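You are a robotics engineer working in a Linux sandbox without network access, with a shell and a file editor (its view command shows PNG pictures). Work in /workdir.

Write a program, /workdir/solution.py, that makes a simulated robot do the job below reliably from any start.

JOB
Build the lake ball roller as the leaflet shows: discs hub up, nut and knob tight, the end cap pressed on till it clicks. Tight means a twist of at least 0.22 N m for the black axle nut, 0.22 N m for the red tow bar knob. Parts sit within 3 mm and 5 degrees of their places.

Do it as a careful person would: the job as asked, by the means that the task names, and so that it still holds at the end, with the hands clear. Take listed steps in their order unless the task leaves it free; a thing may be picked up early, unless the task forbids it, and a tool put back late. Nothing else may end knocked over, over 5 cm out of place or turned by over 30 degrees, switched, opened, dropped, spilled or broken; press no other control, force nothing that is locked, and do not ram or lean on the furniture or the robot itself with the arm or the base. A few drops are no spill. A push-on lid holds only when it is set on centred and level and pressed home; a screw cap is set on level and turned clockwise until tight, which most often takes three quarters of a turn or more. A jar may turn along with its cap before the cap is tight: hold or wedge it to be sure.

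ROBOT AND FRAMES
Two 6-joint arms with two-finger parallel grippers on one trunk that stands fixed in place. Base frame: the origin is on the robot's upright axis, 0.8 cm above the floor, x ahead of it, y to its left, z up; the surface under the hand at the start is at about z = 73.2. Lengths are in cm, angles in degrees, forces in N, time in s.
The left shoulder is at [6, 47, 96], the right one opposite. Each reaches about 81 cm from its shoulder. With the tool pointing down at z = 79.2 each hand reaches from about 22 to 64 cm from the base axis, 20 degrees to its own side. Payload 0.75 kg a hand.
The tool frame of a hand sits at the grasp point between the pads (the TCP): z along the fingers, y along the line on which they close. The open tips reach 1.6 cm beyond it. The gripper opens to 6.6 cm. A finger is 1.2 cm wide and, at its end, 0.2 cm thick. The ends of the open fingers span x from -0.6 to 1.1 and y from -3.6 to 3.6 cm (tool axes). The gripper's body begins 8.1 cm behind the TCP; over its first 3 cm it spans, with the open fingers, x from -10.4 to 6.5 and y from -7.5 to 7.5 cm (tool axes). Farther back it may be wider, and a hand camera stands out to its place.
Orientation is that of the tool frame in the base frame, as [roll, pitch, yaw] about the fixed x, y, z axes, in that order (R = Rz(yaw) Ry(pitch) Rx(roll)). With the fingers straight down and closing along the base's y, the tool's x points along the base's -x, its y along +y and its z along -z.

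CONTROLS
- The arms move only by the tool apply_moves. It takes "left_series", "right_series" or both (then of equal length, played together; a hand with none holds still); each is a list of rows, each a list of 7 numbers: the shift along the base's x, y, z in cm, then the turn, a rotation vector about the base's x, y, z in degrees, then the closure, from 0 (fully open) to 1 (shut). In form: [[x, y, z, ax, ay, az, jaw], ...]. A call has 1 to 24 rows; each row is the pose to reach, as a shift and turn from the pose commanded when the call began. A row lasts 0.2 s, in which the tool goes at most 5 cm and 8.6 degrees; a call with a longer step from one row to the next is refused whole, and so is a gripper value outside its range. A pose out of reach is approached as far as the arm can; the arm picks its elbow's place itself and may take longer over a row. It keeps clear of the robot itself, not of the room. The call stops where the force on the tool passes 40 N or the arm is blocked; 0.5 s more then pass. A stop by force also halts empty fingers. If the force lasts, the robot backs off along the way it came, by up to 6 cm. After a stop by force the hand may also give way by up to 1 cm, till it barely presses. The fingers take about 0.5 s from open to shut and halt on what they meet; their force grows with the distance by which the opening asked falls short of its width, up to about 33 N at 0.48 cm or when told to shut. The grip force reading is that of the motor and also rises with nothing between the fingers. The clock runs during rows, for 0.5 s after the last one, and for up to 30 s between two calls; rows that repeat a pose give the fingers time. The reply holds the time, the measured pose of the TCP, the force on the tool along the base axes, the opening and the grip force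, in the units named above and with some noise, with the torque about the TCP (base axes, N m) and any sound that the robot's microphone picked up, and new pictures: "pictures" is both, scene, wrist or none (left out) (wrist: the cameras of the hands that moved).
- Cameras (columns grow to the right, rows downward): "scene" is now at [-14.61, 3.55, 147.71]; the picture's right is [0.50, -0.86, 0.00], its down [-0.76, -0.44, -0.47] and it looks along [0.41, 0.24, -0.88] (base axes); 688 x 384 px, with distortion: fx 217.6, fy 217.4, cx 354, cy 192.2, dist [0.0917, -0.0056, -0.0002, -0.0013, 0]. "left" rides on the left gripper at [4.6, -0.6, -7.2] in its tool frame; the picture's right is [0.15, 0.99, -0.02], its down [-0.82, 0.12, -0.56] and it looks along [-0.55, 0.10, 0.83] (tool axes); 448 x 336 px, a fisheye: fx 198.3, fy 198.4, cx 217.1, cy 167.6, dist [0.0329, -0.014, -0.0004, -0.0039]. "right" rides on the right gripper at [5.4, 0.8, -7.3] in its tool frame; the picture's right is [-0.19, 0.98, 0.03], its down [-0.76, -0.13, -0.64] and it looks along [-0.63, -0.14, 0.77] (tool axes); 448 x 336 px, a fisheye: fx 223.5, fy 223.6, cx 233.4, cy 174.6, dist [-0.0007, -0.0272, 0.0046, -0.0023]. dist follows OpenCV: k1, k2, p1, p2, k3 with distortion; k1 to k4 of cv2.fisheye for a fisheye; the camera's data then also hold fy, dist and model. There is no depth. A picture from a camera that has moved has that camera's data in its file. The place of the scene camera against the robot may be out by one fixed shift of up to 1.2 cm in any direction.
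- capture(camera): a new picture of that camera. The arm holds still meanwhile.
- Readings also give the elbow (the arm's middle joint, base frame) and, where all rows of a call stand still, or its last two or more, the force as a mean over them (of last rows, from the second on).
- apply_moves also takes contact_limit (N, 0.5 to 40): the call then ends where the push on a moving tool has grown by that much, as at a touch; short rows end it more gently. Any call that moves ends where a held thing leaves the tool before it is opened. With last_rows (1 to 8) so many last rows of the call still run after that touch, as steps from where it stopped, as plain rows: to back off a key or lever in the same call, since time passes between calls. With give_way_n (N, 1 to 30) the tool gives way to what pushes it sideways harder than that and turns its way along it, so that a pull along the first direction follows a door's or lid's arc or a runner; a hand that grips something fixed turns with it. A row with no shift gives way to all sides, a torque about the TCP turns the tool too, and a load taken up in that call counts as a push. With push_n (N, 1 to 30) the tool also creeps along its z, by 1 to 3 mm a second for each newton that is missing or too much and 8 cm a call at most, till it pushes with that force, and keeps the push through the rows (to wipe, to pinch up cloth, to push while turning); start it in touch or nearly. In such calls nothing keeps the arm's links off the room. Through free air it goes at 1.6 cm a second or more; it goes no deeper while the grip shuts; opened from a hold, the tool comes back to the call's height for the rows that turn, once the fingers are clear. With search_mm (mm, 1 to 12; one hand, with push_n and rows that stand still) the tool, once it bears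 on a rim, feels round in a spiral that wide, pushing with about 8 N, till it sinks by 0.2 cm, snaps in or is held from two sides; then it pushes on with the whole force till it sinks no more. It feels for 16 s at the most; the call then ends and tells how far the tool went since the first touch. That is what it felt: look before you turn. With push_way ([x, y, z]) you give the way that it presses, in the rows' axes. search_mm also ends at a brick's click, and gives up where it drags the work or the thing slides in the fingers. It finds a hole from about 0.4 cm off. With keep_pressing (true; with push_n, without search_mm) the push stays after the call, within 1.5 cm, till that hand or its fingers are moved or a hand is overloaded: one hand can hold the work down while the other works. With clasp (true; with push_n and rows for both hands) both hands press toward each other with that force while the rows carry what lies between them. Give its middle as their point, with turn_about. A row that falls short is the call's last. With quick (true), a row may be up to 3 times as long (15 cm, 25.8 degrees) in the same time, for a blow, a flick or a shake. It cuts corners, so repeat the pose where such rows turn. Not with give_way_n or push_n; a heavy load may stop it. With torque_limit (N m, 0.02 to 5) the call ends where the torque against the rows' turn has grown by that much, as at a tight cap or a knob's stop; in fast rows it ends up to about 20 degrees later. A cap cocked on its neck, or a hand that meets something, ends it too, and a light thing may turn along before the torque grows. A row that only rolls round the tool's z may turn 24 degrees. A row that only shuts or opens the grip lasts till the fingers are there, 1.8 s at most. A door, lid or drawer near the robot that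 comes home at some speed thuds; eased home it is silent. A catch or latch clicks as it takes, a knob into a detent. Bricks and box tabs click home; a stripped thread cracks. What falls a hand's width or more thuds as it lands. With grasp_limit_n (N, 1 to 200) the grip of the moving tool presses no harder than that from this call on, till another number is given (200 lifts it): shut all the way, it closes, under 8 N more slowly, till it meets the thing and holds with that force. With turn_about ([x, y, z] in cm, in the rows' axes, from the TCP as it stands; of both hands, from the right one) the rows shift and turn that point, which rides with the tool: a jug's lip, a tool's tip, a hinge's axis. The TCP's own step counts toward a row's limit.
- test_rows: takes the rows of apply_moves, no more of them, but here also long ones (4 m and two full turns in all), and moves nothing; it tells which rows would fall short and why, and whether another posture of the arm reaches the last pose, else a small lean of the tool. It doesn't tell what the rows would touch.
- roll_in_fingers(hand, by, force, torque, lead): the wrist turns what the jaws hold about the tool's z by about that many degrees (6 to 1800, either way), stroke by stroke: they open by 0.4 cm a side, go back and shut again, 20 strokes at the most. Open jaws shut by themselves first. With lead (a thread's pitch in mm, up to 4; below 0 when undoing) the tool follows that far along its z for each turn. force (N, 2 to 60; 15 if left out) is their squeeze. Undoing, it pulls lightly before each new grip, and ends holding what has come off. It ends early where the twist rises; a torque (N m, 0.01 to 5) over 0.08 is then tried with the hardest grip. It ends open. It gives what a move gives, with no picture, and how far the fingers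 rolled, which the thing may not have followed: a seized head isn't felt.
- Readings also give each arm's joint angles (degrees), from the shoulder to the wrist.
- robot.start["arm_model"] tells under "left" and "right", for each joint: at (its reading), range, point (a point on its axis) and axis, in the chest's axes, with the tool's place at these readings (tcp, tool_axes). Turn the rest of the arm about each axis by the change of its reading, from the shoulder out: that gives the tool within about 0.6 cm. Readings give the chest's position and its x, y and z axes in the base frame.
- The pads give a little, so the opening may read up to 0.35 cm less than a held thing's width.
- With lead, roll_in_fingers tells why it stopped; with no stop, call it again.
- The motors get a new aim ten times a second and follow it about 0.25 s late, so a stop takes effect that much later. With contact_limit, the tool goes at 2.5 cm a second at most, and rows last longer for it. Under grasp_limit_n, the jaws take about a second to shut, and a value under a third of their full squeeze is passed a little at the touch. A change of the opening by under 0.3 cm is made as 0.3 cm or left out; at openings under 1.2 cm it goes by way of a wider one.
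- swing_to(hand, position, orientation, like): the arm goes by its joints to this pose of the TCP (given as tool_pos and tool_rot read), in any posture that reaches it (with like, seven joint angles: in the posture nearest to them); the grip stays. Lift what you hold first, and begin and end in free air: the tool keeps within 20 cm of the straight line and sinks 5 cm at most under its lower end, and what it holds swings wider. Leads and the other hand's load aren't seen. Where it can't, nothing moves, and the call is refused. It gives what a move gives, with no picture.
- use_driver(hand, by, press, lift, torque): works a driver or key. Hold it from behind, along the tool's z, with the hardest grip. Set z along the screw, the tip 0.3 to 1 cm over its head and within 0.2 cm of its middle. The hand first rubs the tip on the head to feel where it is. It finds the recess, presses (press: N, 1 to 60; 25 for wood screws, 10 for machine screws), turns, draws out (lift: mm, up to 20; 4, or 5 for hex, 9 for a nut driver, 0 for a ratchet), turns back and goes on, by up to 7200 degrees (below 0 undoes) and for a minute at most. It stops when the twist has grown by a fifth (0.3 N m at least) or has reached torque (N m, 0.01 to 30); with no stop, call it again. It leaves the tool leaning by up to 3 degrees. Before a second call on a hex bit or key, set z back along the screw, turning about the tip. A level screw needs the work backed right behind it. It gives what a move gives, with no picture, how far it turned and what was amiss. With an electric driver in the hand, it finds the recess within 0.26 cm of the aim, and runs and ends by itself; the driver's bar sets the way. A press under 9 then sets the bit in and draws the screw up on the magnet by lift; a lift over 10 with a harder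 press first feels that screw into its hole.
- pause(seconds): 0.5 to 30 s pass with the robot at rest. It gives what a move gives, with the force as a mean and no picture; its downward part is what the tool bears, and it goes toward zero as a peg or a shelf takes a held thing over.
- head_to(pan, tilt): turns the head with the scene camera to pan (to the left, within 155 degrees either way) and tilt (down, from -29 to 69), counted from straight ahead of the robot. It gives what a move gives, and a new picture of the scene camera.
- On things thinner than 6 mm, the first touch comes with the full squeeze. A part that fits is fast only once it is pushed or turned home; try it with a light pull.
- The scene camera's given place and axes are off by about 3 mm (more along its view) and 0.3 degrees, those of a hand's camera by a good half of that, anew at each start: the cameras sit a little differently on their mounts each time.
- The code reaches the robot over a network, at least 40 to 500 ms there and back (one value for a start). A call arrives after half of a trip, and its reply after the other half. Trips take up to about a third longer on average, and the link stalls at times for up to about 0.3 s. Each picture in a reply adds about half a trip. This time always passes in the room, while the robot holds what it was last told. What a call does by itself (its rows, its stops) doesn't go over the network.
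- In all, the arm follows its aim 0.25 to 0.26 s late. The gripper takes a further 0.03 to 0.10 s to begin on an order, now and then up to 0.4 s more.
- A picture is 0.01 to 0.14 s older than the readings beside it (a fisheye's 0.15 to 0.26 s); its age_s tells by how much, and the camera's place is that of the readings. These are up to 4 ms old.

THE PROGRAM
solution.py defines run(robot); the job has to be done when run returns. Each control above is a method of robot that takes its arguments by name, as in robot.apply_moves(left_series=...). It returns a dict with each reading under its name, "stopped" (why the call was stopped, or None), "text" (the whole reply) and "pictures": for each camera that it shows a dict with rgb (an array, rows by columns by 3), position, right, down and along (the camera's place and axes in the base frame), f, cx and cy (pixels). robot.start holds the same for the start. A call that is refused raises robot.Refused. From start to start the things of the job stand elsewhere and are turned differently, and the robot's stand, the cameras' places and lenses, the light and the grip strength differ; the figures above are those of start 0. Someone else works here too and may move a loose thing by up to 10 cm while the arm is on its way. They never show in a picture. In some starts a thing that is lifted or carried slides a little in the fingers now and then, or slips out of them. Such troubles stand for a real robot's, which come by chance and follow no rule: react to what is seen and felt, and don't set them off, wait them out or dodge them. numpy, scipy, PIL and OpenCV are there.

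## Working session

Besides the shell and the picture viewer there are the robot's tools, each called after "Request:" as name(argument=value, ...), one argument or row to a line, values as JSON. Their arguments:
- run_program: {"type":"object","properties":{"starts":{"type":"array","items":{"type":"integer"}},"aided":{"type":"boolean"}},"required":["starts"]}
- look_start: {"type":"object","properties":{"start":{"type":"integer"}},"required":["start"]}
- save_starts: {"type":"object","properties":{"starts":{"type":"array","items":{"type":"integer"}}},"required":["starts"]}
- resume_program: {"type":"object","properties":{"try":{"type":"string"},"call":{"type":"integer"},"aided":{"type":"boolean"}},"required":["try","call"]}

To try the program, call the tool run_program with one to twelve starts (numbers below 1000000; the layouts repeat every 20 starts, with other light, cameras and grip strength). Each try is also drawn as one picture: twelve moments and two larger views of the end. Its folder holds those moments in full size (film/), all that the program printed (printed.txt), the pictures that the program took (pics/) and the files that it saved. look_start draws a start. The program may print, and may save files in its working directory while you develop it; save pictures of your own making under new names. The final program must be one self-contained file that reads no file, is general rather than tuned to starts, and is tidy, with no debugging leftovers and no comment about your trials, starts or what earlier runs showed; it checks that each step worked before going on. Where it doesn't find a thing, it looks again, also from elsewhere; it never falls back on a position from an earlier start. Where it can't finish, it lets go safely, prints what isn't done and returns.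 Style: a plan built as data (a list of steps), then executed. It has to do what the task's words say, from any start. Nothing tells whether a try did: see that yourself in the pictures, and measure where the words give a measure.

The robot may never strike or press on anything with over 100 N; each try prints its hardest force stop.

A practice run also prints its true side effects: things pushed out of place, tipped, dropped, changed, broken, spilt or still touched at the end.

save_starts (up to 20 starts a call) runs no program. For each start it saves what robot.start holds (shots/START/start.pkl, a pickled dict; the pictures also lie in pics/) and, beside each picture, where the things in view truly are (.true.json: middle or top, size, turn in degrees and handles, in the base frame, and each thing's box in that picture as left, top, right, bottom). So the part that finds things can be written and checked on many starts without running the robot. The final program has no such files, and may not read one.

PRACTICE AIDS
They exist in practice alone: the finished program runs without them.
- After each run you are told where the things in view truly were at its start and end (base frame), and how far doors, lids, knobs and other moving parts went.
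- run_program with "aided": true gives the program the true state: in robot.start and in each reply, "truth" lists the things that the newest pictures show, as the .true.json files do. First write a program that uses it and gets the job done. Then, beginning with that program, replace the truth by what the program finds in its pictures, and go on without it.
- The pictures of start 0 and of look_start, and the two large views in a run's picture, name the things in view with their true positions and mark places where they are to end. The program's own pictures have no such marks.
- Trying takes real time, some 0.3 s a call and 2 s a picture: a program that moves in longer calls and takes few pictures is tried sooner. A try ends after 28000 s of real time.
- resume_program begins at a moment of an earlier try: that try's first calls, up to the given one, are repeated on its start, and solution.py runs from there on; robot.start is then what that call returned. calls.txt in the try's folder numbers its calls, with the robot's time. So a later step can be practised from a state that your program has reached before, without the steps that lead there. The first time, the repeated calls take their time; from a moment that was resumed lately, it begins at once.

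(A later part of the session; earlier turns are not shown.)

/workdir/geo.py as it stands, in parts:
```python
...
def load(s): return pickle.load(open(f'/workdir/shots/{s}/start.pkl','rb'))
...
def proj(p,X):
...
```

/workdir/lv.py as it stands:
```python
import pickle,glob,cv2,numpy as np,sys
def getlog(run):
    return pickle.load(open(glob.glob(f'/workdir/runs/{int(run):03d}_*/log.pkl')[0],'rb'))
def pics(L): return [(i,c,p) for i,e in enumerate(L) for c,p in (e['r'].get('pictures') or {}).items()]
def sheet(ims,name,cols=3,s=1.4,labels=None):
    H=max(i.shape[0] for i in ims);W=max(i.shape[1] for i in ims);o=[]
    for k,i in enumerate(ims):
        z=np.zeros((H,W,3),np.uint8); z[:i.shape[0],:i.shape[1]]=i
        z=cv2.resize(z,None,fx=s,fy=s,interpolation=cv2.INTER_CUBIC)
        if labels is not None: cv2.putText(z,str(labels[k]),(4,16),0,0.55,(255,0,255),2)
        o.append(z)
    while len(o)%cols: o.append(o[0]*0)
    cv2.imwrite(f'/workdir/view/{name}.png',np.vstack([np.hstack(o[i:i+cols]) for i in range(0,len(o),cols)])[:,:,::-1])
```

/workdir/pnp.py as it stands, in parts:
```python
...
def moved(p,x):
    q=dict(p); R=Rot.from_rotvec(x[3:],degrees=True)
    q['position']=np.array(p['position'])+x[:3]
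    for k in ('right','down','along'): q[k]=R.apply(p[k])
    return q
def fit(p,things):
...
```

View /workdir/view/a.png

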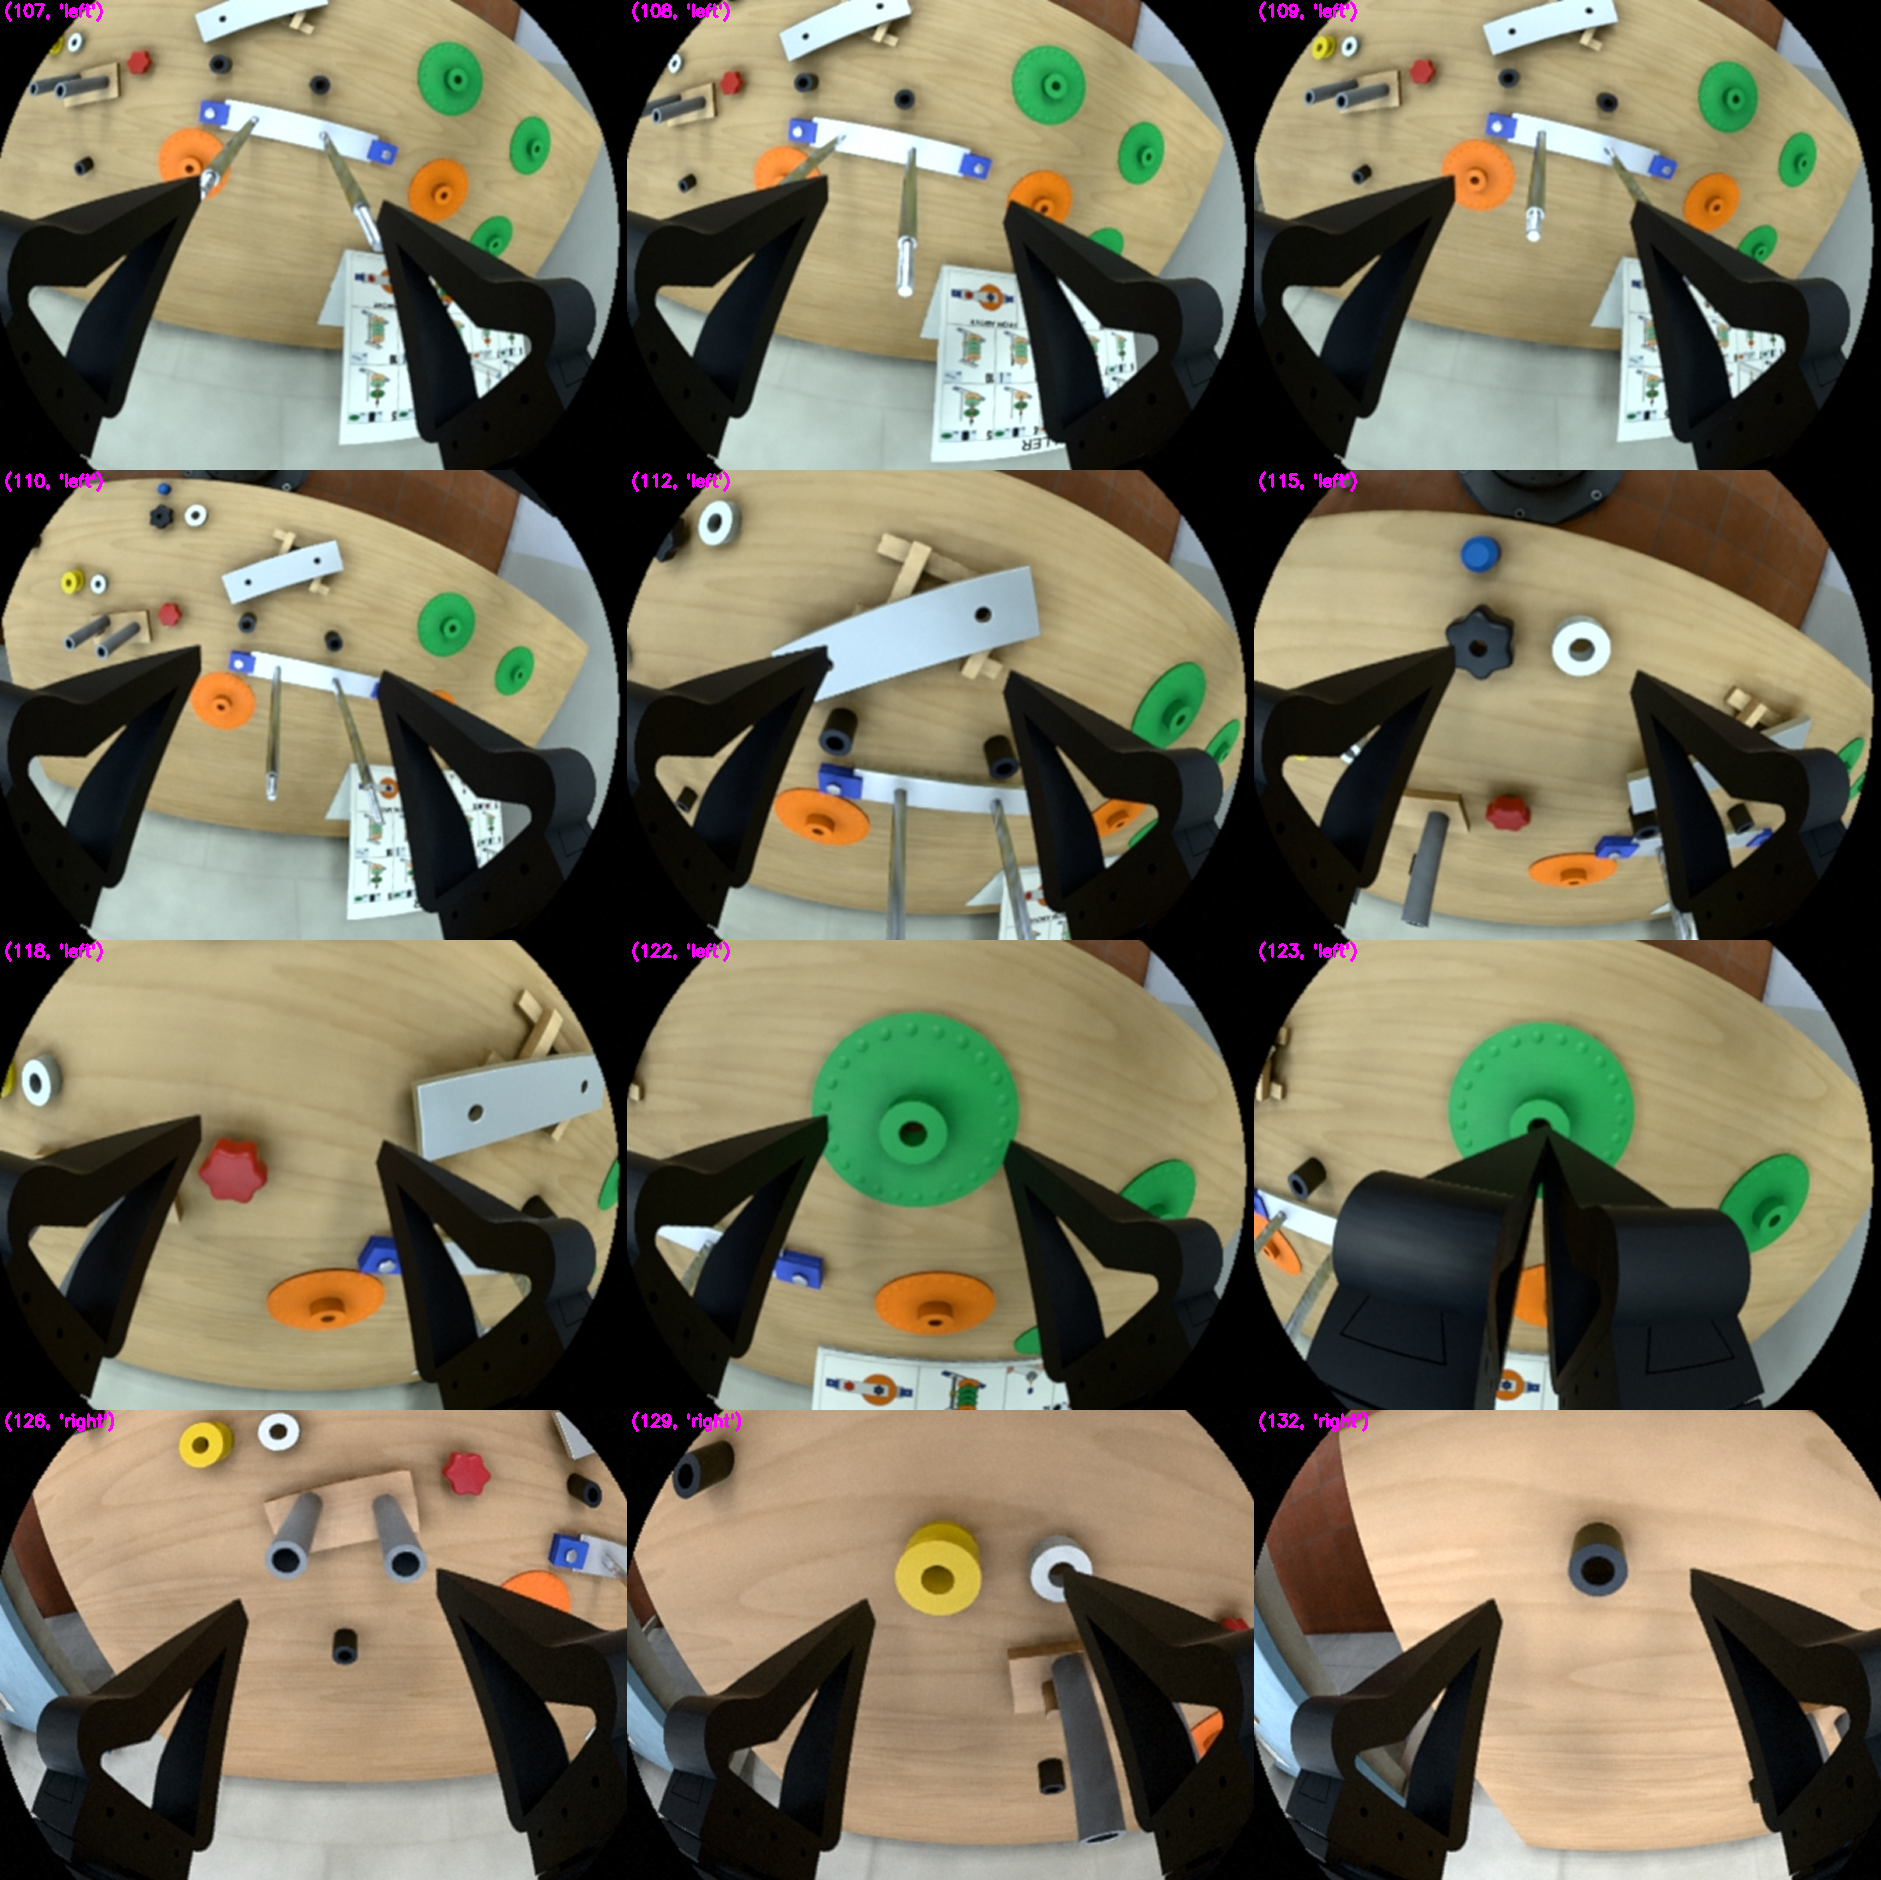

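View /workdir/view/b.png

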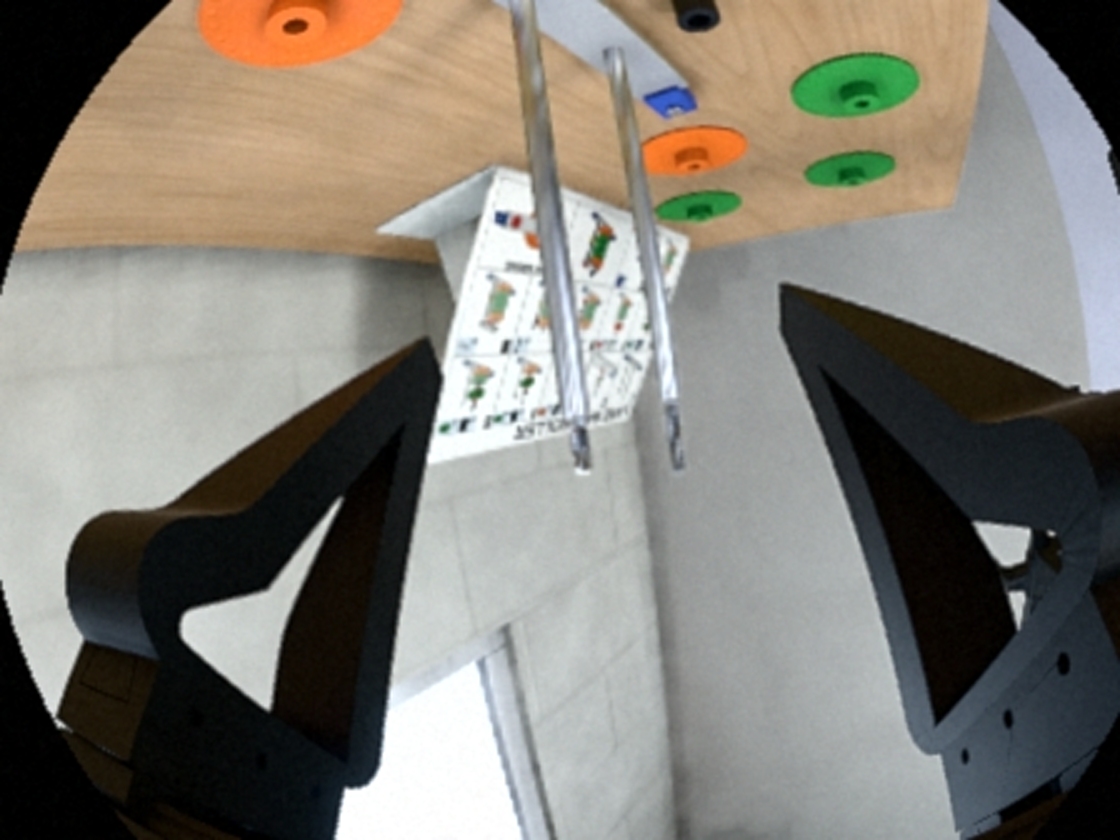

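```bash
cd /workdir; cat > kin.py <<'E'
import numpy as np
from scipy.spatial.transform import Rotation as Rot
J=[0,1,3,4,5,6]
class Arm:
    def __init__(s,m,chest=(0,0,96.)):
        s.at=np.array(m['at'])[J]; s.pt=np.array(m['point'])[J]+chest; s.ax=np.array(m['axis'])[J]; s.ax/=np.linalg.norm(s.ax,axis=1,keepdims=True)
        s.tcp=np.array(m['tcp'])+chest; s.R0=Rot.from_matrix(np.array(m['tool_axes']).T).as_matrix(); s.rng=np.array(m['range'])[J]
    def fk(s,q,jac=False):
        R=np.eye(3);t=np.zeros(3);A=[];P=[]
        for i in range(6):
            A.append(R@s.ax[i]);P.append(R@s.pt[i]+t)
            Q=Rot.from_rotvec(s.ax[i]*np.radians(q[i]-s.at[i])).as_matrix()
            t=R@(s.pt[i]-Q@s.pt[i])+t; R=R@Q
        p=R@s.tcp+t
        if jac:
            A=np.array(A);return p,R@s.R0,np.vstack([np.cross(A,p-np.array(P)).T*np.pi/180,A.T])
        return p,R@s.R0
    def ik(s,p,R,q):
        q=np.array(q,float)
        for _ in range(30):
            a,B,Jm=s.fk(q,True); e=np.r_[p-a,Rot.from_matrix(R@B.T).as_rotvec(degrees=True)]
            if np.abs(e).max()<1e-5: break
            d=np.linalg.solve(Jm.T@Jm+1e-6*np.eye(6),Jm.T@e); q+=d*min(1,25/np.abs(d).max())
        return q
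E
python3 - <<'E'
from lv import *; from kin import *
np.set_printoptions(precision=2,suppress=True,linewidth=220)
L=getlog(4); A=Arm(L[0]['r']['arm_model']['left'])
for i,e in enumerate(L[:125]):
    if 22<i<42 or 75<i<92: continue
    r=e['r']; q=np.array(r['left_joint angles'])[J]
    p=np.array(r['left_tool_pos']);R=Rot.from_euler('xyz',r['left_tool_rot'],degrees=True).as_matrix()
    qr=A.ik(p,R,q); qc=A.ik(*e['cmd']['left'],q)
    print(i,e['cmd']['left'][0],p-e['cmd']['left'][0],'q',qr,'q-c',qr-qc,'F',r['left_force'], '' if np.abs(qr-q).max()<.2 else qr-q)
E
```

```text
0 [ 26.88  11.1  110.34] [0. 0. 0.] q [ 59.83  12.81  64.93  -0.01 102.96  59.78] q-c [0. 0. 0. 0. 0. 0.] F [0.6, -0.9, -0.2] 
1 [ 26.88  11.1  110.34] [-0.01  0.01  0.  ] q [ 59.83  12.78  64.98  -0.01 102.95  59.79] q-c [ 0.   -0.03  0.04  0.   -0.01  0.  ] F [-2.1, 5.9, -4.4] 
2 [ 50.  25. 106.] [-0.44 -0.05  0.28] q [ 26.59  28.56  48.46   0.66 102.94  27.  ] q-c [ 0.03 -1.04  1.19  0.64 -0.25  0.47] F [-12.8, 6.3, -6.6] 
3 [ 50.25  25.   106.  ] [-0.33  0.02  0.27] q [ 26.29  29.39  47.08   0.75 103.44  26.73] q-c [-0.14 -0.9   1.    0.74 -0.23  0.33] F [-13.6, 6.4, -7.8] 
4 [ 50.5  25.  106. ] [-0.35 -0.03  0.28] q [ 26.22  30.12  45.83   0.76 103.96  26.67] q-c [-0.08 -0.9   0.98  0.74 -0.22  0.4 ] F [-13.7, 6.1, -6.8] 
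5 [ 50.75  25.   106.  ] [-0.26  0.02  0.17] q [ 26.02  31.1   44.37   0.71 104.57  26.46] q-c [-0.16 -0.66  0.8   0.69 -0.14  0.32] F [-14.2, 6.6, -7.6] 
6 [ 51.  25. 106.] [-0.24  0.07  0.2 ] q [ 25.81  31.72  43.26   0.76 104.94  26.27] q-c [-0.24 -0.82  1.03  0.74 -0.33  0.25] F [-13.6, 6.9, -6.6] 
7 [ 51.25  25.   106.  ] [-0.24  0.03  0.19] q [ 25.73  32.55  41.84   0.76 105.52  26.19] q-c [-0.2  -0.79  1.01  0.74 -0.34  0.3 ] F [-13.9, 6.1, -6.6] 
8 [ 51.5  25.  106. ] [-0.25  0.03  0.21] q [ 25.63  33.53  40.1    0.72 106.42  25.99] q-c [-0.17 -0.66  0.73  0.7  -0.07  0.23] F [-15.2, 5.3, -7.5] 
9 [ 52.  25. 106.] [-0.25 -0.01  0.12] q [ 25.41  35.05  37.6    0.77 107.27  25.79] q-c [-0.15 -0.94  1.43  0.75 -0.61  0.27] F [-14.5, 6.3, -8.3] 
10 [ 52.5  25.  106. ] [-0.22  0.    0.12] q [ 25.12  37.23  33.7    0.82 109.08  25.55] q-c [-0.19 -0.8   1.21  0.81 -0.44  0.27] F [-15.1, 6.2, -7.2] 
11 [ 53.  25. 106.] [-0.21 -0.04  0.13] q [ 24.96  39.78  29.03   0.74 111.26  25.39] q-c [-0.12 -0.69  1.02  0.72 -0.31  0.34] F [-14.7, 6.4, -7.7] [ 0.06  0.18 -0.27 -0.06  0.16 -0.01]
12 [ 52.5  25.  106. ] [ 0.31 -0.03 -1.79] q [ 24.93  40.28  32.02   0.77 109.95  25.43] q-c [-0.39  2.25 -0.47  0.75  0.43  0.15] F [19.4, -9.1, 6.4] 
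13 [ 52.  25. 106.] [ 0.32  0.15 -1.71] q [ 24.97  37.98  36.04   0.77 108.23  25.45] q-c [-0.58  2.   -0.13  0.75  0.34 -0.07] F [18.4, -8.4, 6.6] 
14 [ 51.5  25.  106. ] [ 0.36  0.08 -1.66] q [ 25.26  36.46  38.67   0.76 107.12  25.53] q-c [-0.54  2.27 -0.7   0.75  0.63 -0.24] F [18.5, -7.6, 6.7] 
15 [ 51.  25. 106.] [ 0.35  0.17 -1.65] q [ 25.43  34.49  42.13   0.72 105.55  25.66] q-c [-0.62  1.95 -0.11  0.7   0.27 -0.35] F [17.3, -8.3, 6.2] 
16 [ 50.5  25.  106. ] [ 0.35  0.18 -1.65] q [ 25.66  32.93  44.84   0.73 104.39  25.98] q-c [-0.64  1.91 -0.01  0.71  0.21 -0.28] F [16.7, -7.6, 5.8] 
17 [ 50.  25. 106.] [ 0.36  0.17 -1.63] q [ 25.88  31.49  47.27   0.83 103.35  26.21] q-c [-0.68  1.9  -0.    0.81  0.17 -0.31] F [16.6, -8.5, 6.3] 
18 [ 49.5  25.  106. ] [ 0.35  0.16 -1.53] q [ 26.15  30.16  49.32   0.83 102.62  26.47] q-c [-0.68  1.92 -0.21  0.82  0.34 -0.32] F [15.0, -7.5, 5.2] 
19 [ 49.  25. 106.] [ 0.35  0.11 -1.5 ] q [ 26.47  28.84  51.47   0.8  101.7   26.78] q-c [-0.62  1.89 -0.19  0.78  0.26 -0.28] F [16.1, -7.2, 5.6] 
20 [ 48.  25. 106.] [ 0.36  0.14 -1.48] q [ 26.97  26.38  55.49   0.81 100.14  27.15] q-c [-0.68  1.86 -0.11  0.79  0.22 -0.45] F [14.4, -7.0, 5.0] 
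21 [ 47.  25. 106.] [ 0.31  0.13 -1.36] q [27.57 23.95 59.17  0.78 98.79 27.73] q-c [-0.64  1.69 -0.02  0.76  0.2  -0.44] F [14.5, -5.8, 5.3] 
22 [ 50.  25. 106.] [-0.38  0.14  0.22] q [ 26.3   28.47  48.73   0.8  102.81  26.74] q-c [-0.26 -1.12  1.46  0.78 -0.38  0.22] F [-13.1, 5.4, -5.9] 
42 [ 50.  25. 106.] [ 0.03 -0.16 -1.6 ] q [ 26.42  31.09  47.89   0.76 103.16  26.83] q-c [-0.14  1.49  0.63  0.74 -0.02  0.31] F [14.7, -7.0, 6.5] 
43 [ 50.    25.   106.25] [ 0.08  0.04 -1.61] q [ 26.19  30.86  47.81   0.75 103.26  26.6 ] q-c [-0.37  1.08  1.35  0.73 -0.55  0.08] F [-1.6, 0.6, -4.7] 
44 [ 50.   25.  106.5] [ 0.03  0.09 -1.7 ] q [ 26.14  30.85  47.52   0.8  103.65  26.57] q-c [-0.42  0.87  1.88  0.78 -0.79  0.05] F [-1.6, 0.4, -4.6] 
45 [ 50.    25.   106.75] [ 0.03  0.09 -1.12] q [ 26.16  30.84  45.89   0.76 104.74  26.6 ] q-c [-0.4   0.65  1.12  0.74 -0.34  0.08] F [-5.4, 2.1, -5.4] 
46 [ 50.  25. 107.] [-0.01  0.09 -0.91] q [ 26.16  30.69  45.25   0.8  105.19  26.53] q-c [-0.4   0.27  1.35  0.78 -0.54  0.  ] F [-6.8, 3.1, -6.0] 
47 [ 50.    25.   107.25] [-0.02  0.12 -0.38] q [ 26.14  30.79  43.53   0.81 106.35  26.52] q-c [-0.42  0.13  0.55  0.79 -0.04 -0.  ] F [-10.1, 5.6, -6.6] 
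48 [ 50.   25.  107.5] [-0.07  0.13 -0.07] q [ 26.15  30.64  42.66   0.81 106.92  26.55] q-c [-0.41 -0.28  0.62  0.79 -0.16  0.02] F [-12.6, 6.2, -7.4] 
49 [ 50.  25. 108.] [-0.08  0.15  0.19] q [ 26.14  31.16  40.25   0.82 108.59  26.56] q-c [-0.42 -0.33  0.2   0.8   0.09  0.03] F [-14.1, 6.5, -8.4] 
50 [ 50.   25.  108.5] [-0.1   0.15  0.24] q [ 26.16  31.7   38.2    0.78 110.01  26.59] q-c [-0.4  -0.45  0.3   0.76  0.02  0.07] F [-14.3, 6.8, -8.0] 
51 [ 50.  25. 109.] [-0.09  0.13  0.16] q [ 26.18  32.42  36.1    0.79 111.4   26.63] q-c [-0.38 -0.51  0.58  0.77 -0.2   0.1 ] F [-14.8, 7.8, -8.5] 
52 [ 50.   25.  108.5] [ 0.05  0.09 -0.06] q [ 26.13  32.64  37.17   0.83 110.64  26.58] q-c [-0.43  0.49 -0.72  0.81  0.64  0.06] F [6.4, -4.0, 5.5] 
53 [ 50.  25. 108.] [ 0.19  0.01 -0.78] q [ 26.16  32.72  39.5    0.77 109.03  26.57] q-c [-0.4   1.23 -0.55  0.75  0.53  0.04] F [11.6, -5.7, 6.5] 
54 [ 50.   25.  107.5] [ 0.29 -0.04 -1.24] q [ 26.15  32.75  41.38   0.81 107.66  26.54] q-c [-0.41  1.83 -0.66  0.79  0.58  0.01] F [13.8, -7.6, 6.6] 
55 [ 50.  25. 107.] [ 0.38 -0.07 -1.49] q [ 26.15  32.8   42.79   0.76 106.56  26.51] q-c [-0.41  2.38 -1.11  0.74  0.83 -0.02] F [16.4, -8.2, 6.1] 
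56 [ 50.   25.  106.5] [ 0.34 -0.06 -1.54] q [ 26.16  32.21  44.89   0.75 105.05  26.6 ] q-c [-0.4   2.23 -0.75  0.74  0.62  0.07] F [16.3, -8.1, 6.6] 
57 [ 50.  25. 106.] [ 0.31 -0.05 -1.51] q [ 26.17  31.78  46.55   0.75 103.83  26.58] q-c [-0.4   2.18 -0.72  0.73  0.64  0.06] F [16.7, -8.2, 6.2] 
58 [ 50.   25.  105.5] [ 0.19 -0.02 -1.53] q [ 26.19  31.09  48.73   0.75 102.33  26.59] q-c [-0.37  1.84 -0.09  0.73  0.36  0.07] F [15.2, -7.7, 5.1] 
59 [ 50.  25. 105.] [ 0.22 -0.03 -1.51] q [ 26.19  30.94  49.91   0.74 101.3   26.57] q-c [-0.37  1.98 -0.38  0.73  0.5   0.05] F [15.4, -8.0, 4.6] 
60 [ 50.  25. 104.] [ 0.2  -0.01 -1.58] q [26.18 30.43 52.83  0.74 98.89 26.53] q-c [-0.38  1.96 -0.2   0.72  0.34  0.01] F [15.7, -7.4, 4.0] 
61 [ 50.  25. 103.] [ 0.19 -0.01 -1.55] q [26.18 30.14 55.18  0.74 96.83 26.61] q-c [-0.38  2.02 -0.36  0.72  0.44  0.09] F [15.3, -6.8, 3.8] 
62 [ 50.  25. 106.] [-0.04  0.11 -1.08] q [ 26.18  29.9   48.87   0.75 102.48  26.59] q-c [-0.38  0.31  1.6   0.73 -0.7   0.07] F [-4.4, 2.1, -4.9] 
63 [ 50.  25. 106.] [-0.05  0.16 -0.39] q [ 26.35  29.82  47.65   0.2  103.38  26.55] q-c [-0.58 -0.26  1.2   1.1  -0.59 -0.12] F [-9.4, 4.9, -5.5] 
64 [ 50.  25. 106.] [-0.1   0.24 -0.12] q [ 26.76  29.91  46.98  -0.99 104.1   26.58] q-c [-0.52 -0.67  1.36  0.83 -0.66 -0.21] F [-10.8, 5.5, -6.0] 
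65 [ 50.  25. 106.] [-0.12  0.2   0.23] q [ 27.12  30.23  45.77  -1.78 105.04  26.63] q-c [-0.52 -0.86  0.99  0.96 -0.51 -0.26] F [-13.4, 7.9, -7.5] 
66 [ 50.  25. 106.] [-0.04  0.21  0.22] q [ 27.52  31.2   44.18  -2.93 106.35  26.69] q-c [-0.48 -0.41  0.25  0.73  0.   -0.3 ] F [-13.6, 7.6, -7.3] 
67 [ 50.  25. 106.] [-0.04  0.21  0.19] q [ 28.17  32.    42.94  -4.65 107.54  26.72] q-c [-0.52 -0.68  0.75  0.86 -0.43 -0.36] F [-12.6, 7.4, -7.0] 
68 [ 50.  25. 106.] [-0.08 -0.06 -0.01] q [ 28.22  32.01  43.29  -3.99 107.08  26.78] q-c [-0.12 -0.13  0.22  0.59 -0.08 -0.27] F [5.6, -2.7, 4.2] 
69 [ 50.  25. 106.] [ 0.   -0.06 -0.07] q [ 27.87  32.15  43.14  -3.21 107.03  26.74] q-c [-0.12  0.54 -0.8   0.45  0.68 -0.24] F [5.4, -3.6, 4.7] 
70 [ 50.  25. 106.] [ 0.11 -0.07 -0.89] q [ 27.45  32.17  44.69  -2.22 105.75  26.72] q-c [-0.19  1.08 -0.09  0.52  0.2  -0.18] F [12.2, -5.9, 4.6] 
71 [ 50.  25. 106.] [ 0.2  -0.18 -1.48] q [ 27.11  32.21  45.76  -1.16 104.68  26.66] q-c [-0.18  1.63  0.13  0.66 -0.08 -0.13] F [15.1, -8.4, 5.9] 
72 [ 50.  25. 106.] [ 0.21 -0.14 -1.53] q [ 26.38  31.46  47.11   0.56 103.44  26.46] q-c [-0.18  1.87 -0.15  0.55  0.25 -0.07] F [16.7, -8.2, 6.0] 
73 [ 50.  25. 106.] [ 0.2  -0.17 -1.5 ] q [ 25.72  30.69  48.39   2.33 102.2   26.17] q-c [-0.11  2.04 -0.49  0.48  0.56 -0.  ] F [9.6, -4.4, 1.8] 
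74 [ 50.  25. 106.] [ 0.16 -0.09 -1.46] q [24.25 28.46 52.21  5.84 98.71 25.21] q-c [-0.1   1.58  0.21  0.29  0.06 -0.05] F [14.3, -7.0, 5.9] 
75 [ 50.  25. 106.] [-0.18  0.16  0.22] q [ 26.1   28.42  48.81   0.98 102.24  26.37] q-c [-0.46 -1.17  1.54  0.96 -0.94 -0.15] F [-13.1, 6.1, -6.3] 
92 [ 50.  25. 106.] [-0.06  0.13  0.15] q [ 26.17  29.16  47.7    0.75 103.01  30.  ] q-c [-0.39 -0.43  0.43  0.72 -0.18 -0.53] F [-9.8, 4.9, -4.7] 
93 [ 50.  25. 106.] [-0.05  0.14  0.16] q [ 26.17  29.3   47.44   0.71 103.23  32.09] q-c [-0.39 -0.29  0.17  0.69  0.05 -0.43] F [-12.5, 7.0, -6.8] 
94 [ 50.  25. 106.] [-0.01  0.09  0.07] q [ 26.19  29.28  47.66   0.74 102.91  31.31] q-c [-0.37 -0.31  0.39  0.72 -0.27 -0.21] F [4.7, -3.0, 4.7] 
95 [ 50.  25. 106.] [-0.07  0.12  0.17] q [ 26.16  29.25  47.52   0.8  103.18  30.51] q-c [-0.4  -0.34  0.25  0.78  0.   -0.02] F [-10.5, 5.3, -5.8] 
96 [ 50.  25. 106.] [-0.09  0.12  0.1 ] q [ 26.17  29.16  47.81   0.8  103.    29.51] q-c [-0.39 -0.43  0.54  0.78 -0.19 -0.01] F [-9.3, 4.9, -6.0] [-0.03 -0.04  0.21 -0.1  -0.1  -0.09]
97 [ 50.  25. 106.] [-0.07  0.08  0.19] q [ 26.19  29.2   47.56   0.84 103.08  28.54] q-c [-0.37 -0.39  0.29  0.82 -0.1   0.02] F [1.8, -0.9, 3.1] 
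98 [ 50.  25. 106.] [-0.1   0.1   0.18] q [ 26.16  29.21  47.57   0.89 103.18  26.73] q-c [-0.4  -0.38  0.3   0.87 -0.    0.2 ] F [-11.3, 5.4, -5.8] 
99 [ 50.  25. 106.] [-0.12  0.11  0.18] q [ 26.16  29.17  47.62   0.89 103.19  24.53] q-c [-0.4  -0.42  0.36  0.88  0.01  0.  ] F [-11.6, 6.5, -6.1] 
100 [ 50.  25. 106.] [-0.1   0.07  0.14] q [ 26.16  29.28  47.52   0.99 103.21  20.64] q-c [-0.41 -0.31  0.26  0.97  0.02  0.12] F [-7.9, 3.9, -3.1] 
101 [ 50.  25. 106.] [-0.08  0.09 -0.03] q [ 26.15  29.24  47.93   0.93 102.9   25.71] q-c [-0.42 -0.35  0.66  0.92 -0.29 -0.81] F [5.2, -3.3, 3.5] 
102 [ 52.  27. 108.] [-0.33 -0.18  0.14] q [ 23.49  34.25  34.94   0.94 110.59  23.78] q-c [-0.01 -1.22  1.9   0.92 -0.95  0.32] F [-13.8, 5.8, -7.2] 
103 [ 52.  27. 108.] [-0.29 -0.19  0.23] q [ 23.48  34.59  34.16   0.94 111.03  23.78] q-c [-0.01 -0.89  1.13  0.93 -0.51  0.32] F [-15.2, 6.2, -7.8] 
104 [ 52.  27. 108.] [-0.29 -0.19  0.23] q [ 23.48  34.59  34.16   0.94 111.03  23.78] q-c [-0.01 -0.89  1.13  0.93 -0.51  0.32] F [-15.8, 4.8, -8.4] 
105 [ 52.  27. 108.] [-0.29 -0.19  0.23] q [ 23.48  34.59  34.16   0.94 111.03  23.78] q-c [-0.01 -0.89  1.13  0.93 -0.51  0.32] F [-15.4, 5.1, -8.4] 
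106 [ 52.  27. 108.] [-0.29 -0.19  0.23] q [ 23.48  34.59  34.16   0.94 111.03  23.78] q-c [-0.01 -0.89  1.13  0.93 -0.51  0.32] F [-15.2, 6.0, -8.2] 
107 [ 52.   24.5 104. ] [ 0.01  0.24 -0.85] q [ 25.49  35.    43.56   0.87 102.53  25.53] q-c [-0.57  0.29  1.17  0.85 -0.41 -0.49] F [11.4, -5.3, 4.8] 
108 [ 50.   29.5 103. ] [ 0.05 -0.03 -1.34] q [21.31 24.97 63.26  0.93 93.61 21.42] q-c [-0.37  1.47  0.25  0.92  0.07 -0.23] F [13.4, -6.0, 3.7] 
109 [ 50.  20. 103.] [-0.18  0.45  0.06] q [30.89 33.71 45.98  0.86 99.98 30.9 ] q-c [-0.64 -1.7   2.86  0.84 -1.53 -0.6 ] F [-12.8, 8.7, -6.5] 
110 [ 40.  20. 106.] [ 0.03  0.09 -1.16] q [38.01 15.83 71.19  0.71 94.39 37.91] q-c [-0.43  0.79  1.08  0.69 -0.51 -0.49] F [9.8, -5.8, 3.5] 
111 [35.9 19.6 90. ] [-0.1   0.32  0.65] q [ 41.96  13.98 101.81   0.7   63.57  41.6 ] q-c [-0.54 -1.42  0.74  0.67 -0.   -0.84] F [0.7, -0.9, 3.3] 
112 [38.9 19.6 82. ] [-0.71  0.63  0.47] q [ 39.5   24.88 102.64   0.68  52.36  39.14] q-c [-0.29 -2.03  2.48  0.65 -0.61 -0.58] F [-6.9, 5.1, 1.8] 
113 [35.9 19.6 90. ] [-0.34  0.65 -1.11] q [ 41.85  16.02 102.53   0.66  62.87  41.5 ] q-c [-0.64  0.62  1.47  0.63 -0.7  -0.94] F [2.0, -0.6, -5.0] 
114 [29.  5. 90.] [-0.19  0.69  0.09] q [61.04 26.55 83.16  0.16 69.7  60.94] q-c [-0.25 -1.77  2.79  0.12 -1.64 -0.29] F [-5.0, 8.7, -1.3] 
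115 [32.  5. 79.] [-0.41  0.29  0.53] q [58.4  38.81 83.75  0.21 56.85 58.24] q-c [ 0.17 -1.69  2.07  0.17 -1.    0.08] F [-0.7, 1.3, 3.0] 
116 [29.  5. 90.] [-0.26  0.78 -1.82] q [61.06 29.15 82.68  0.16 69.85 60.95] q-c [-0.23  0.83  2.31  0.12 -1.48 -0.28] F [-0.1, -0.2, -5.1] 
117 [40.  6. 90.] [-0.43  0.41  0.06] q [50.36 37.91 63.59  0.14 78.1  50.39] q-c [ 0.04 -1.79  3.1   0.1  -1.74  0.11] F [-7.7, 9.1, -2.0] 
118 [43.  6. 79.] [-0.5   0.41  0.2 ] q [47.95 50.27 62.12  0.27 67.71 47.81] q-c [ 0.02 -1.6   2.74  0.23 -1.08 -0.07] F [-9.2, 8.2, 1.8] 
119 [40.  6. 90.] [-0.17  0.74 -2.22] q [49.86 40.78 62.88  0.27 78.26 49.75] q-c [-0.46  1.08  2.39  0.24 -1.58 -0.53] F [0.9, -1.1, -4.8] 
120 [30. 20. 90.] [-0.25  0.05 -0.4 ] q [ 48.45   8.61 111.83   0.34  60.5   48.24] q-c [ 0.1   0.57  0.09  0.31  0.24 -0.06] F [3.9, -7.2, -1.1] 
121 [30. 46. 90.] [-0.27 -0.03  0.04] q [  1.63 -13.   136.51   1.21  57.42   0.74] q-c [-0.76  0.02 -0.1   1.21  0.96 -1.61] F [8.5, -0.8, -0.7] 
122 [42.6 46.4 79. ] [-0.68  0.22  0.35] q [ -0.    20.93 117.87   1.65  41.56  -1.38] q-c [-0.94 -1.25  1.3   1.66  0.27 -2.28] F [-6.9, 0.3, 2.8] 
123 [42.6 46.4 82. ] [-0.98  0.25 -0.93] q [  0.01  18.78 116.88   1.37  46.21  -1.28] q-c [-0.93  0.8   1.17  1.37 -0.16 -2.18] F [-0.9, -0.8, -6.8] 
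124 [ 30.  46. 100.] [-0.02  0.03 -0.39] q [  1.47 -20.4  123.15   1.04  78.38   1.02] q-c [-0.92  0.86  0.06  1.04  0.15 -1.33] F [2.0, 0.4, -4.9] 
```

```bash
cd /workdir; python3 -c "import torch" ; python3 -c "import sklearn"; python3 -c "import matplotlib; print('mpl')"; python3 -c "import mujoco"; python3 - <<'E'
from lv import *; from kin import *; from geo import *
import pnp
np.set_printoptions(precision=2,suppress=True,linewidth=220)
L=getlog(4); A=Arm(L[0]['r']['arm_model']['left'])
T=[];D=[];Q=[]
for i,e in enumerate(L[:107]):
    r=e['r']; q=np.array(r['left_joint angles'])[J]
    Jm=A.fk(q,True)[2]
    tau=(Jm[:3].T*180/np.pi/100)@r['left_force']+Jm[3:].T@r['left_moment']
    qc=A.ik(*e['cmd']['left'],q)
    T.append(tau);D.append(q-qc)
T=np.array(T)[2:];D=np.array(D)[2:]
for j in range(6):
    k=np.polyfit(D[:,j],T[:,j],1); print(j,'Nm/deg',k[0],'zero at',-k[1]/k[0],'res',np.std(T[:,j]-np.polyval(k,D[:,j])),'range',T[:,j].min(),T[:,j].max())
ims=[]
for s in range(20):
    d=load(s);p=d['pictures']['scene']
    th=json.load(open(f'shots/{s}/pics/000_scene.true.json'))['things']
    x=pnp.fit(p,th)[0]; p=pnp.moved(p,x); z=min(t['foot_top_z'][0] for t in th)
    X,Y=np.meshgrid(np.arange(85,15,-.25),np.arange(90,-50,-.25),indexing='ij')
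    u=proj(p,np.c_[X.ravel(),Y.ravel(),X.ravel()*0+z+1]).astype('f4').reshape(*X.shape,2)
    im=cv2.remap(p['rgb'],u[...,0],u[...,1],cv2.INTER_CUBIC)
    f=im.astype(float); m=((f[...,2]>1.5*f[...,0]+15)&(f[...,2]>1.2*f[...,1])&(f[...,2]>70)).astype('u1')
    n,lab,st,c=cv2.connectedComponentsWithStats(m)
    B=[(85-c[i,1]/4,90-c[i,0]/4,st[i,4]/16) for i in range(1,n) if 5<st[i,4]/16<30]
    o=''
    for a in B:
        for b in B:
            if 20<np.hypot(a[0]-b[0],a[1]-b[1])<26 and a[1]>b[1]:
                m_=(np.array(a[:2])+b[:2])/2; v=np.array(a[:2])-b[:2]; l=np.linalg.norm(v); v/=l
                ax=m_+v*2.9;tw=m_-v*6.3
                o=f'len {l:.1f} mid {m_} yaw {np.degrees(np.arctan2(v[1],v[0])):.0f} dL axle {np.linalg.norm(ax-[6,47]):.1f} tow {np.linalg.norm(tw-[6,47]):.1f} dR axle {np.linalg.norm(ax-[6,-47]):.1f} tow {np.linalg.norm(tw-[6,-47]):.1f}'
    print(s,'z',z,o)
    for sh in(47,-47): cv2.circle(im,(int((90-sh)*4),int((85-6)*4)),58*4,(255,0,0),1)
    ims.append(im)
sheet(ims,'a',4,0.85,list(range(20)))
E
```

```text
0 Nm/deg 0.9822644052731198 zero at -0.3496477317626583 res 0.27650393009333896 range -1.030036355915533 1.001725528024153
1 Nm/deg -0.9327914390213946 zero at 0.7451686343337697 res 0.9180435769462366 range -1.6246989537302428 2.405512700838446
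2 Nm/deg 3.7404271577013564 zero at 0.35176526820423215 res 2.122549212050189 range -4.189887725627279 3.9892820882048996
3 Nm/deg 0.1485764823241794 zero at 0.8084721367412326 res 0.1240407243085661 range -0.44438883516057603 0.37229022823907193
4 Nm/deg -4.67713020847186 zero at -0.018495752730495637 res 1.7638557416808367 range -3.991394881941903 3.1116504225035673
5 Nm/deg 0.06253678216441672 zero at -0.11632182366641283 res 0.02668369996961923 range -0.06378789290143824 0.06729972166934148
0 z 73.2 len 22.9 mid [53.93 26.86] yaw 84 dL axle 51.2 tow 54.1 dR axle 90.7 tow 82.5
1 z 73.6 len 22.9 mid [42.27 17.9 ] yaw 96 dL axle 44.5 tow 51.1 dR axle 76.7 tow 69.3
2 z 74.1 len 22.9 mid [43.15 21.42] yaw 90 dL axle 43.5 tow 49.0 dR axle 80.4 tow 72.4
3 z 74.6 len 23.0 mid [48.72 29.31] yaw 85 dL axle 45.4 tow 48.5 dR axle 90.1 tow 81.8
4 z 74.3 
5 z 73.4 len 22.9 mid [49.15  9.82] yaw 97 dL axle 54.9 tow 61.8 dR axle 73.5 tow 67.0
6 z 74.7 len 23.1 mid [41.96 29.69] yaw 95 dL axle 38.5 tow 43.4 dR axle 87.2 tow 79.3
7 z 74.5 len 23.2 mid [47.55 35.85] yaw 86 dL axle 42.6 tow 44.7 dR axle 95.4 tow 86.9
8 z 73.3 len 22.7 mid [43.2  21.92] yaw 93 dL axle 43.2 tow 48.9 dR axle 80.8 tow 73.0
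9 z 73.4 len 22.9 mid [46.05 27.63] yaw 88 dL axle 43.4 tow 47.4 dR axle 87.3 tow 79.1
10 z 74.0 len 23.0 mid [42.22 15.47] yaw 95 dL axle 46.0 tow 52.7 dR axle 74.6 tow 67.1
11 z 73.7 len 23.1 mid [46.81 27.25] yaw 90 dL axle 44.2 tow 48.4 dR axle 87.3 tow 79.2
12 z 73.1 len 23.0 mid [44.16 21.11] yaw 95 dL axle 44.3 tow 50.3 dR axle 80.5 tow 73.0
13 z 74.4 len 23.0 mid [43.72 31.6 ] yaw 92 dL axle 39.6 tow 43.7 dR axle 89.8 tow 81.7
14 z 75.0 len 23.2 mid [44.73 29.01] yaw 89 dL axle 41.6 tow 45.6 dR axle 87.9 tow 79.7
15 z 74.2 len 22.8 mid [50.48 41.06] yaw 96 dL axle 44.3 tow 46.8 dR axle 101.1 tow 93.4
16 z 74.3 len 23.0 mid [51.4 32.9] yaw 85 dL axle 47.0 tow 49.3 dR axle 94.5 tow 86.2
17 z 74.0 len 22.9 mid [44.24 41.19] yaw 89 dL axle 38.4 tow 40.0 dR axle 98.8 tow 90.3
18 z 73.6 len 22.9 mid [51.26 30.83] yaw 92 dL axle 47.1 tow 50.7 dR axle 92.5 tow 84.7
19 z 73.6 len 22.8 mid [54.49 19.73] yaw 94 dL axle 54.1 tow 59.3 dR axle 84.7 tow 77.7Traceback (most recent call last):
  File "<string>", line 1, in <module>
    import torch
ModuleNotFoundError: No module named 'torch'
Traceback (most recent call last):
  File "<string>", line 1, in <module>
    import sklearn
ModuleNotFoundError: No module named 'sklearn'
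Traceback (most recent call last):
  File "<string>", line 1, in <module>
    import matplotlib; print('mpl')
    ^^^^^^^^^^^^^^^^^
ModuleNotFoundError: No module named 'matplotlib'
```

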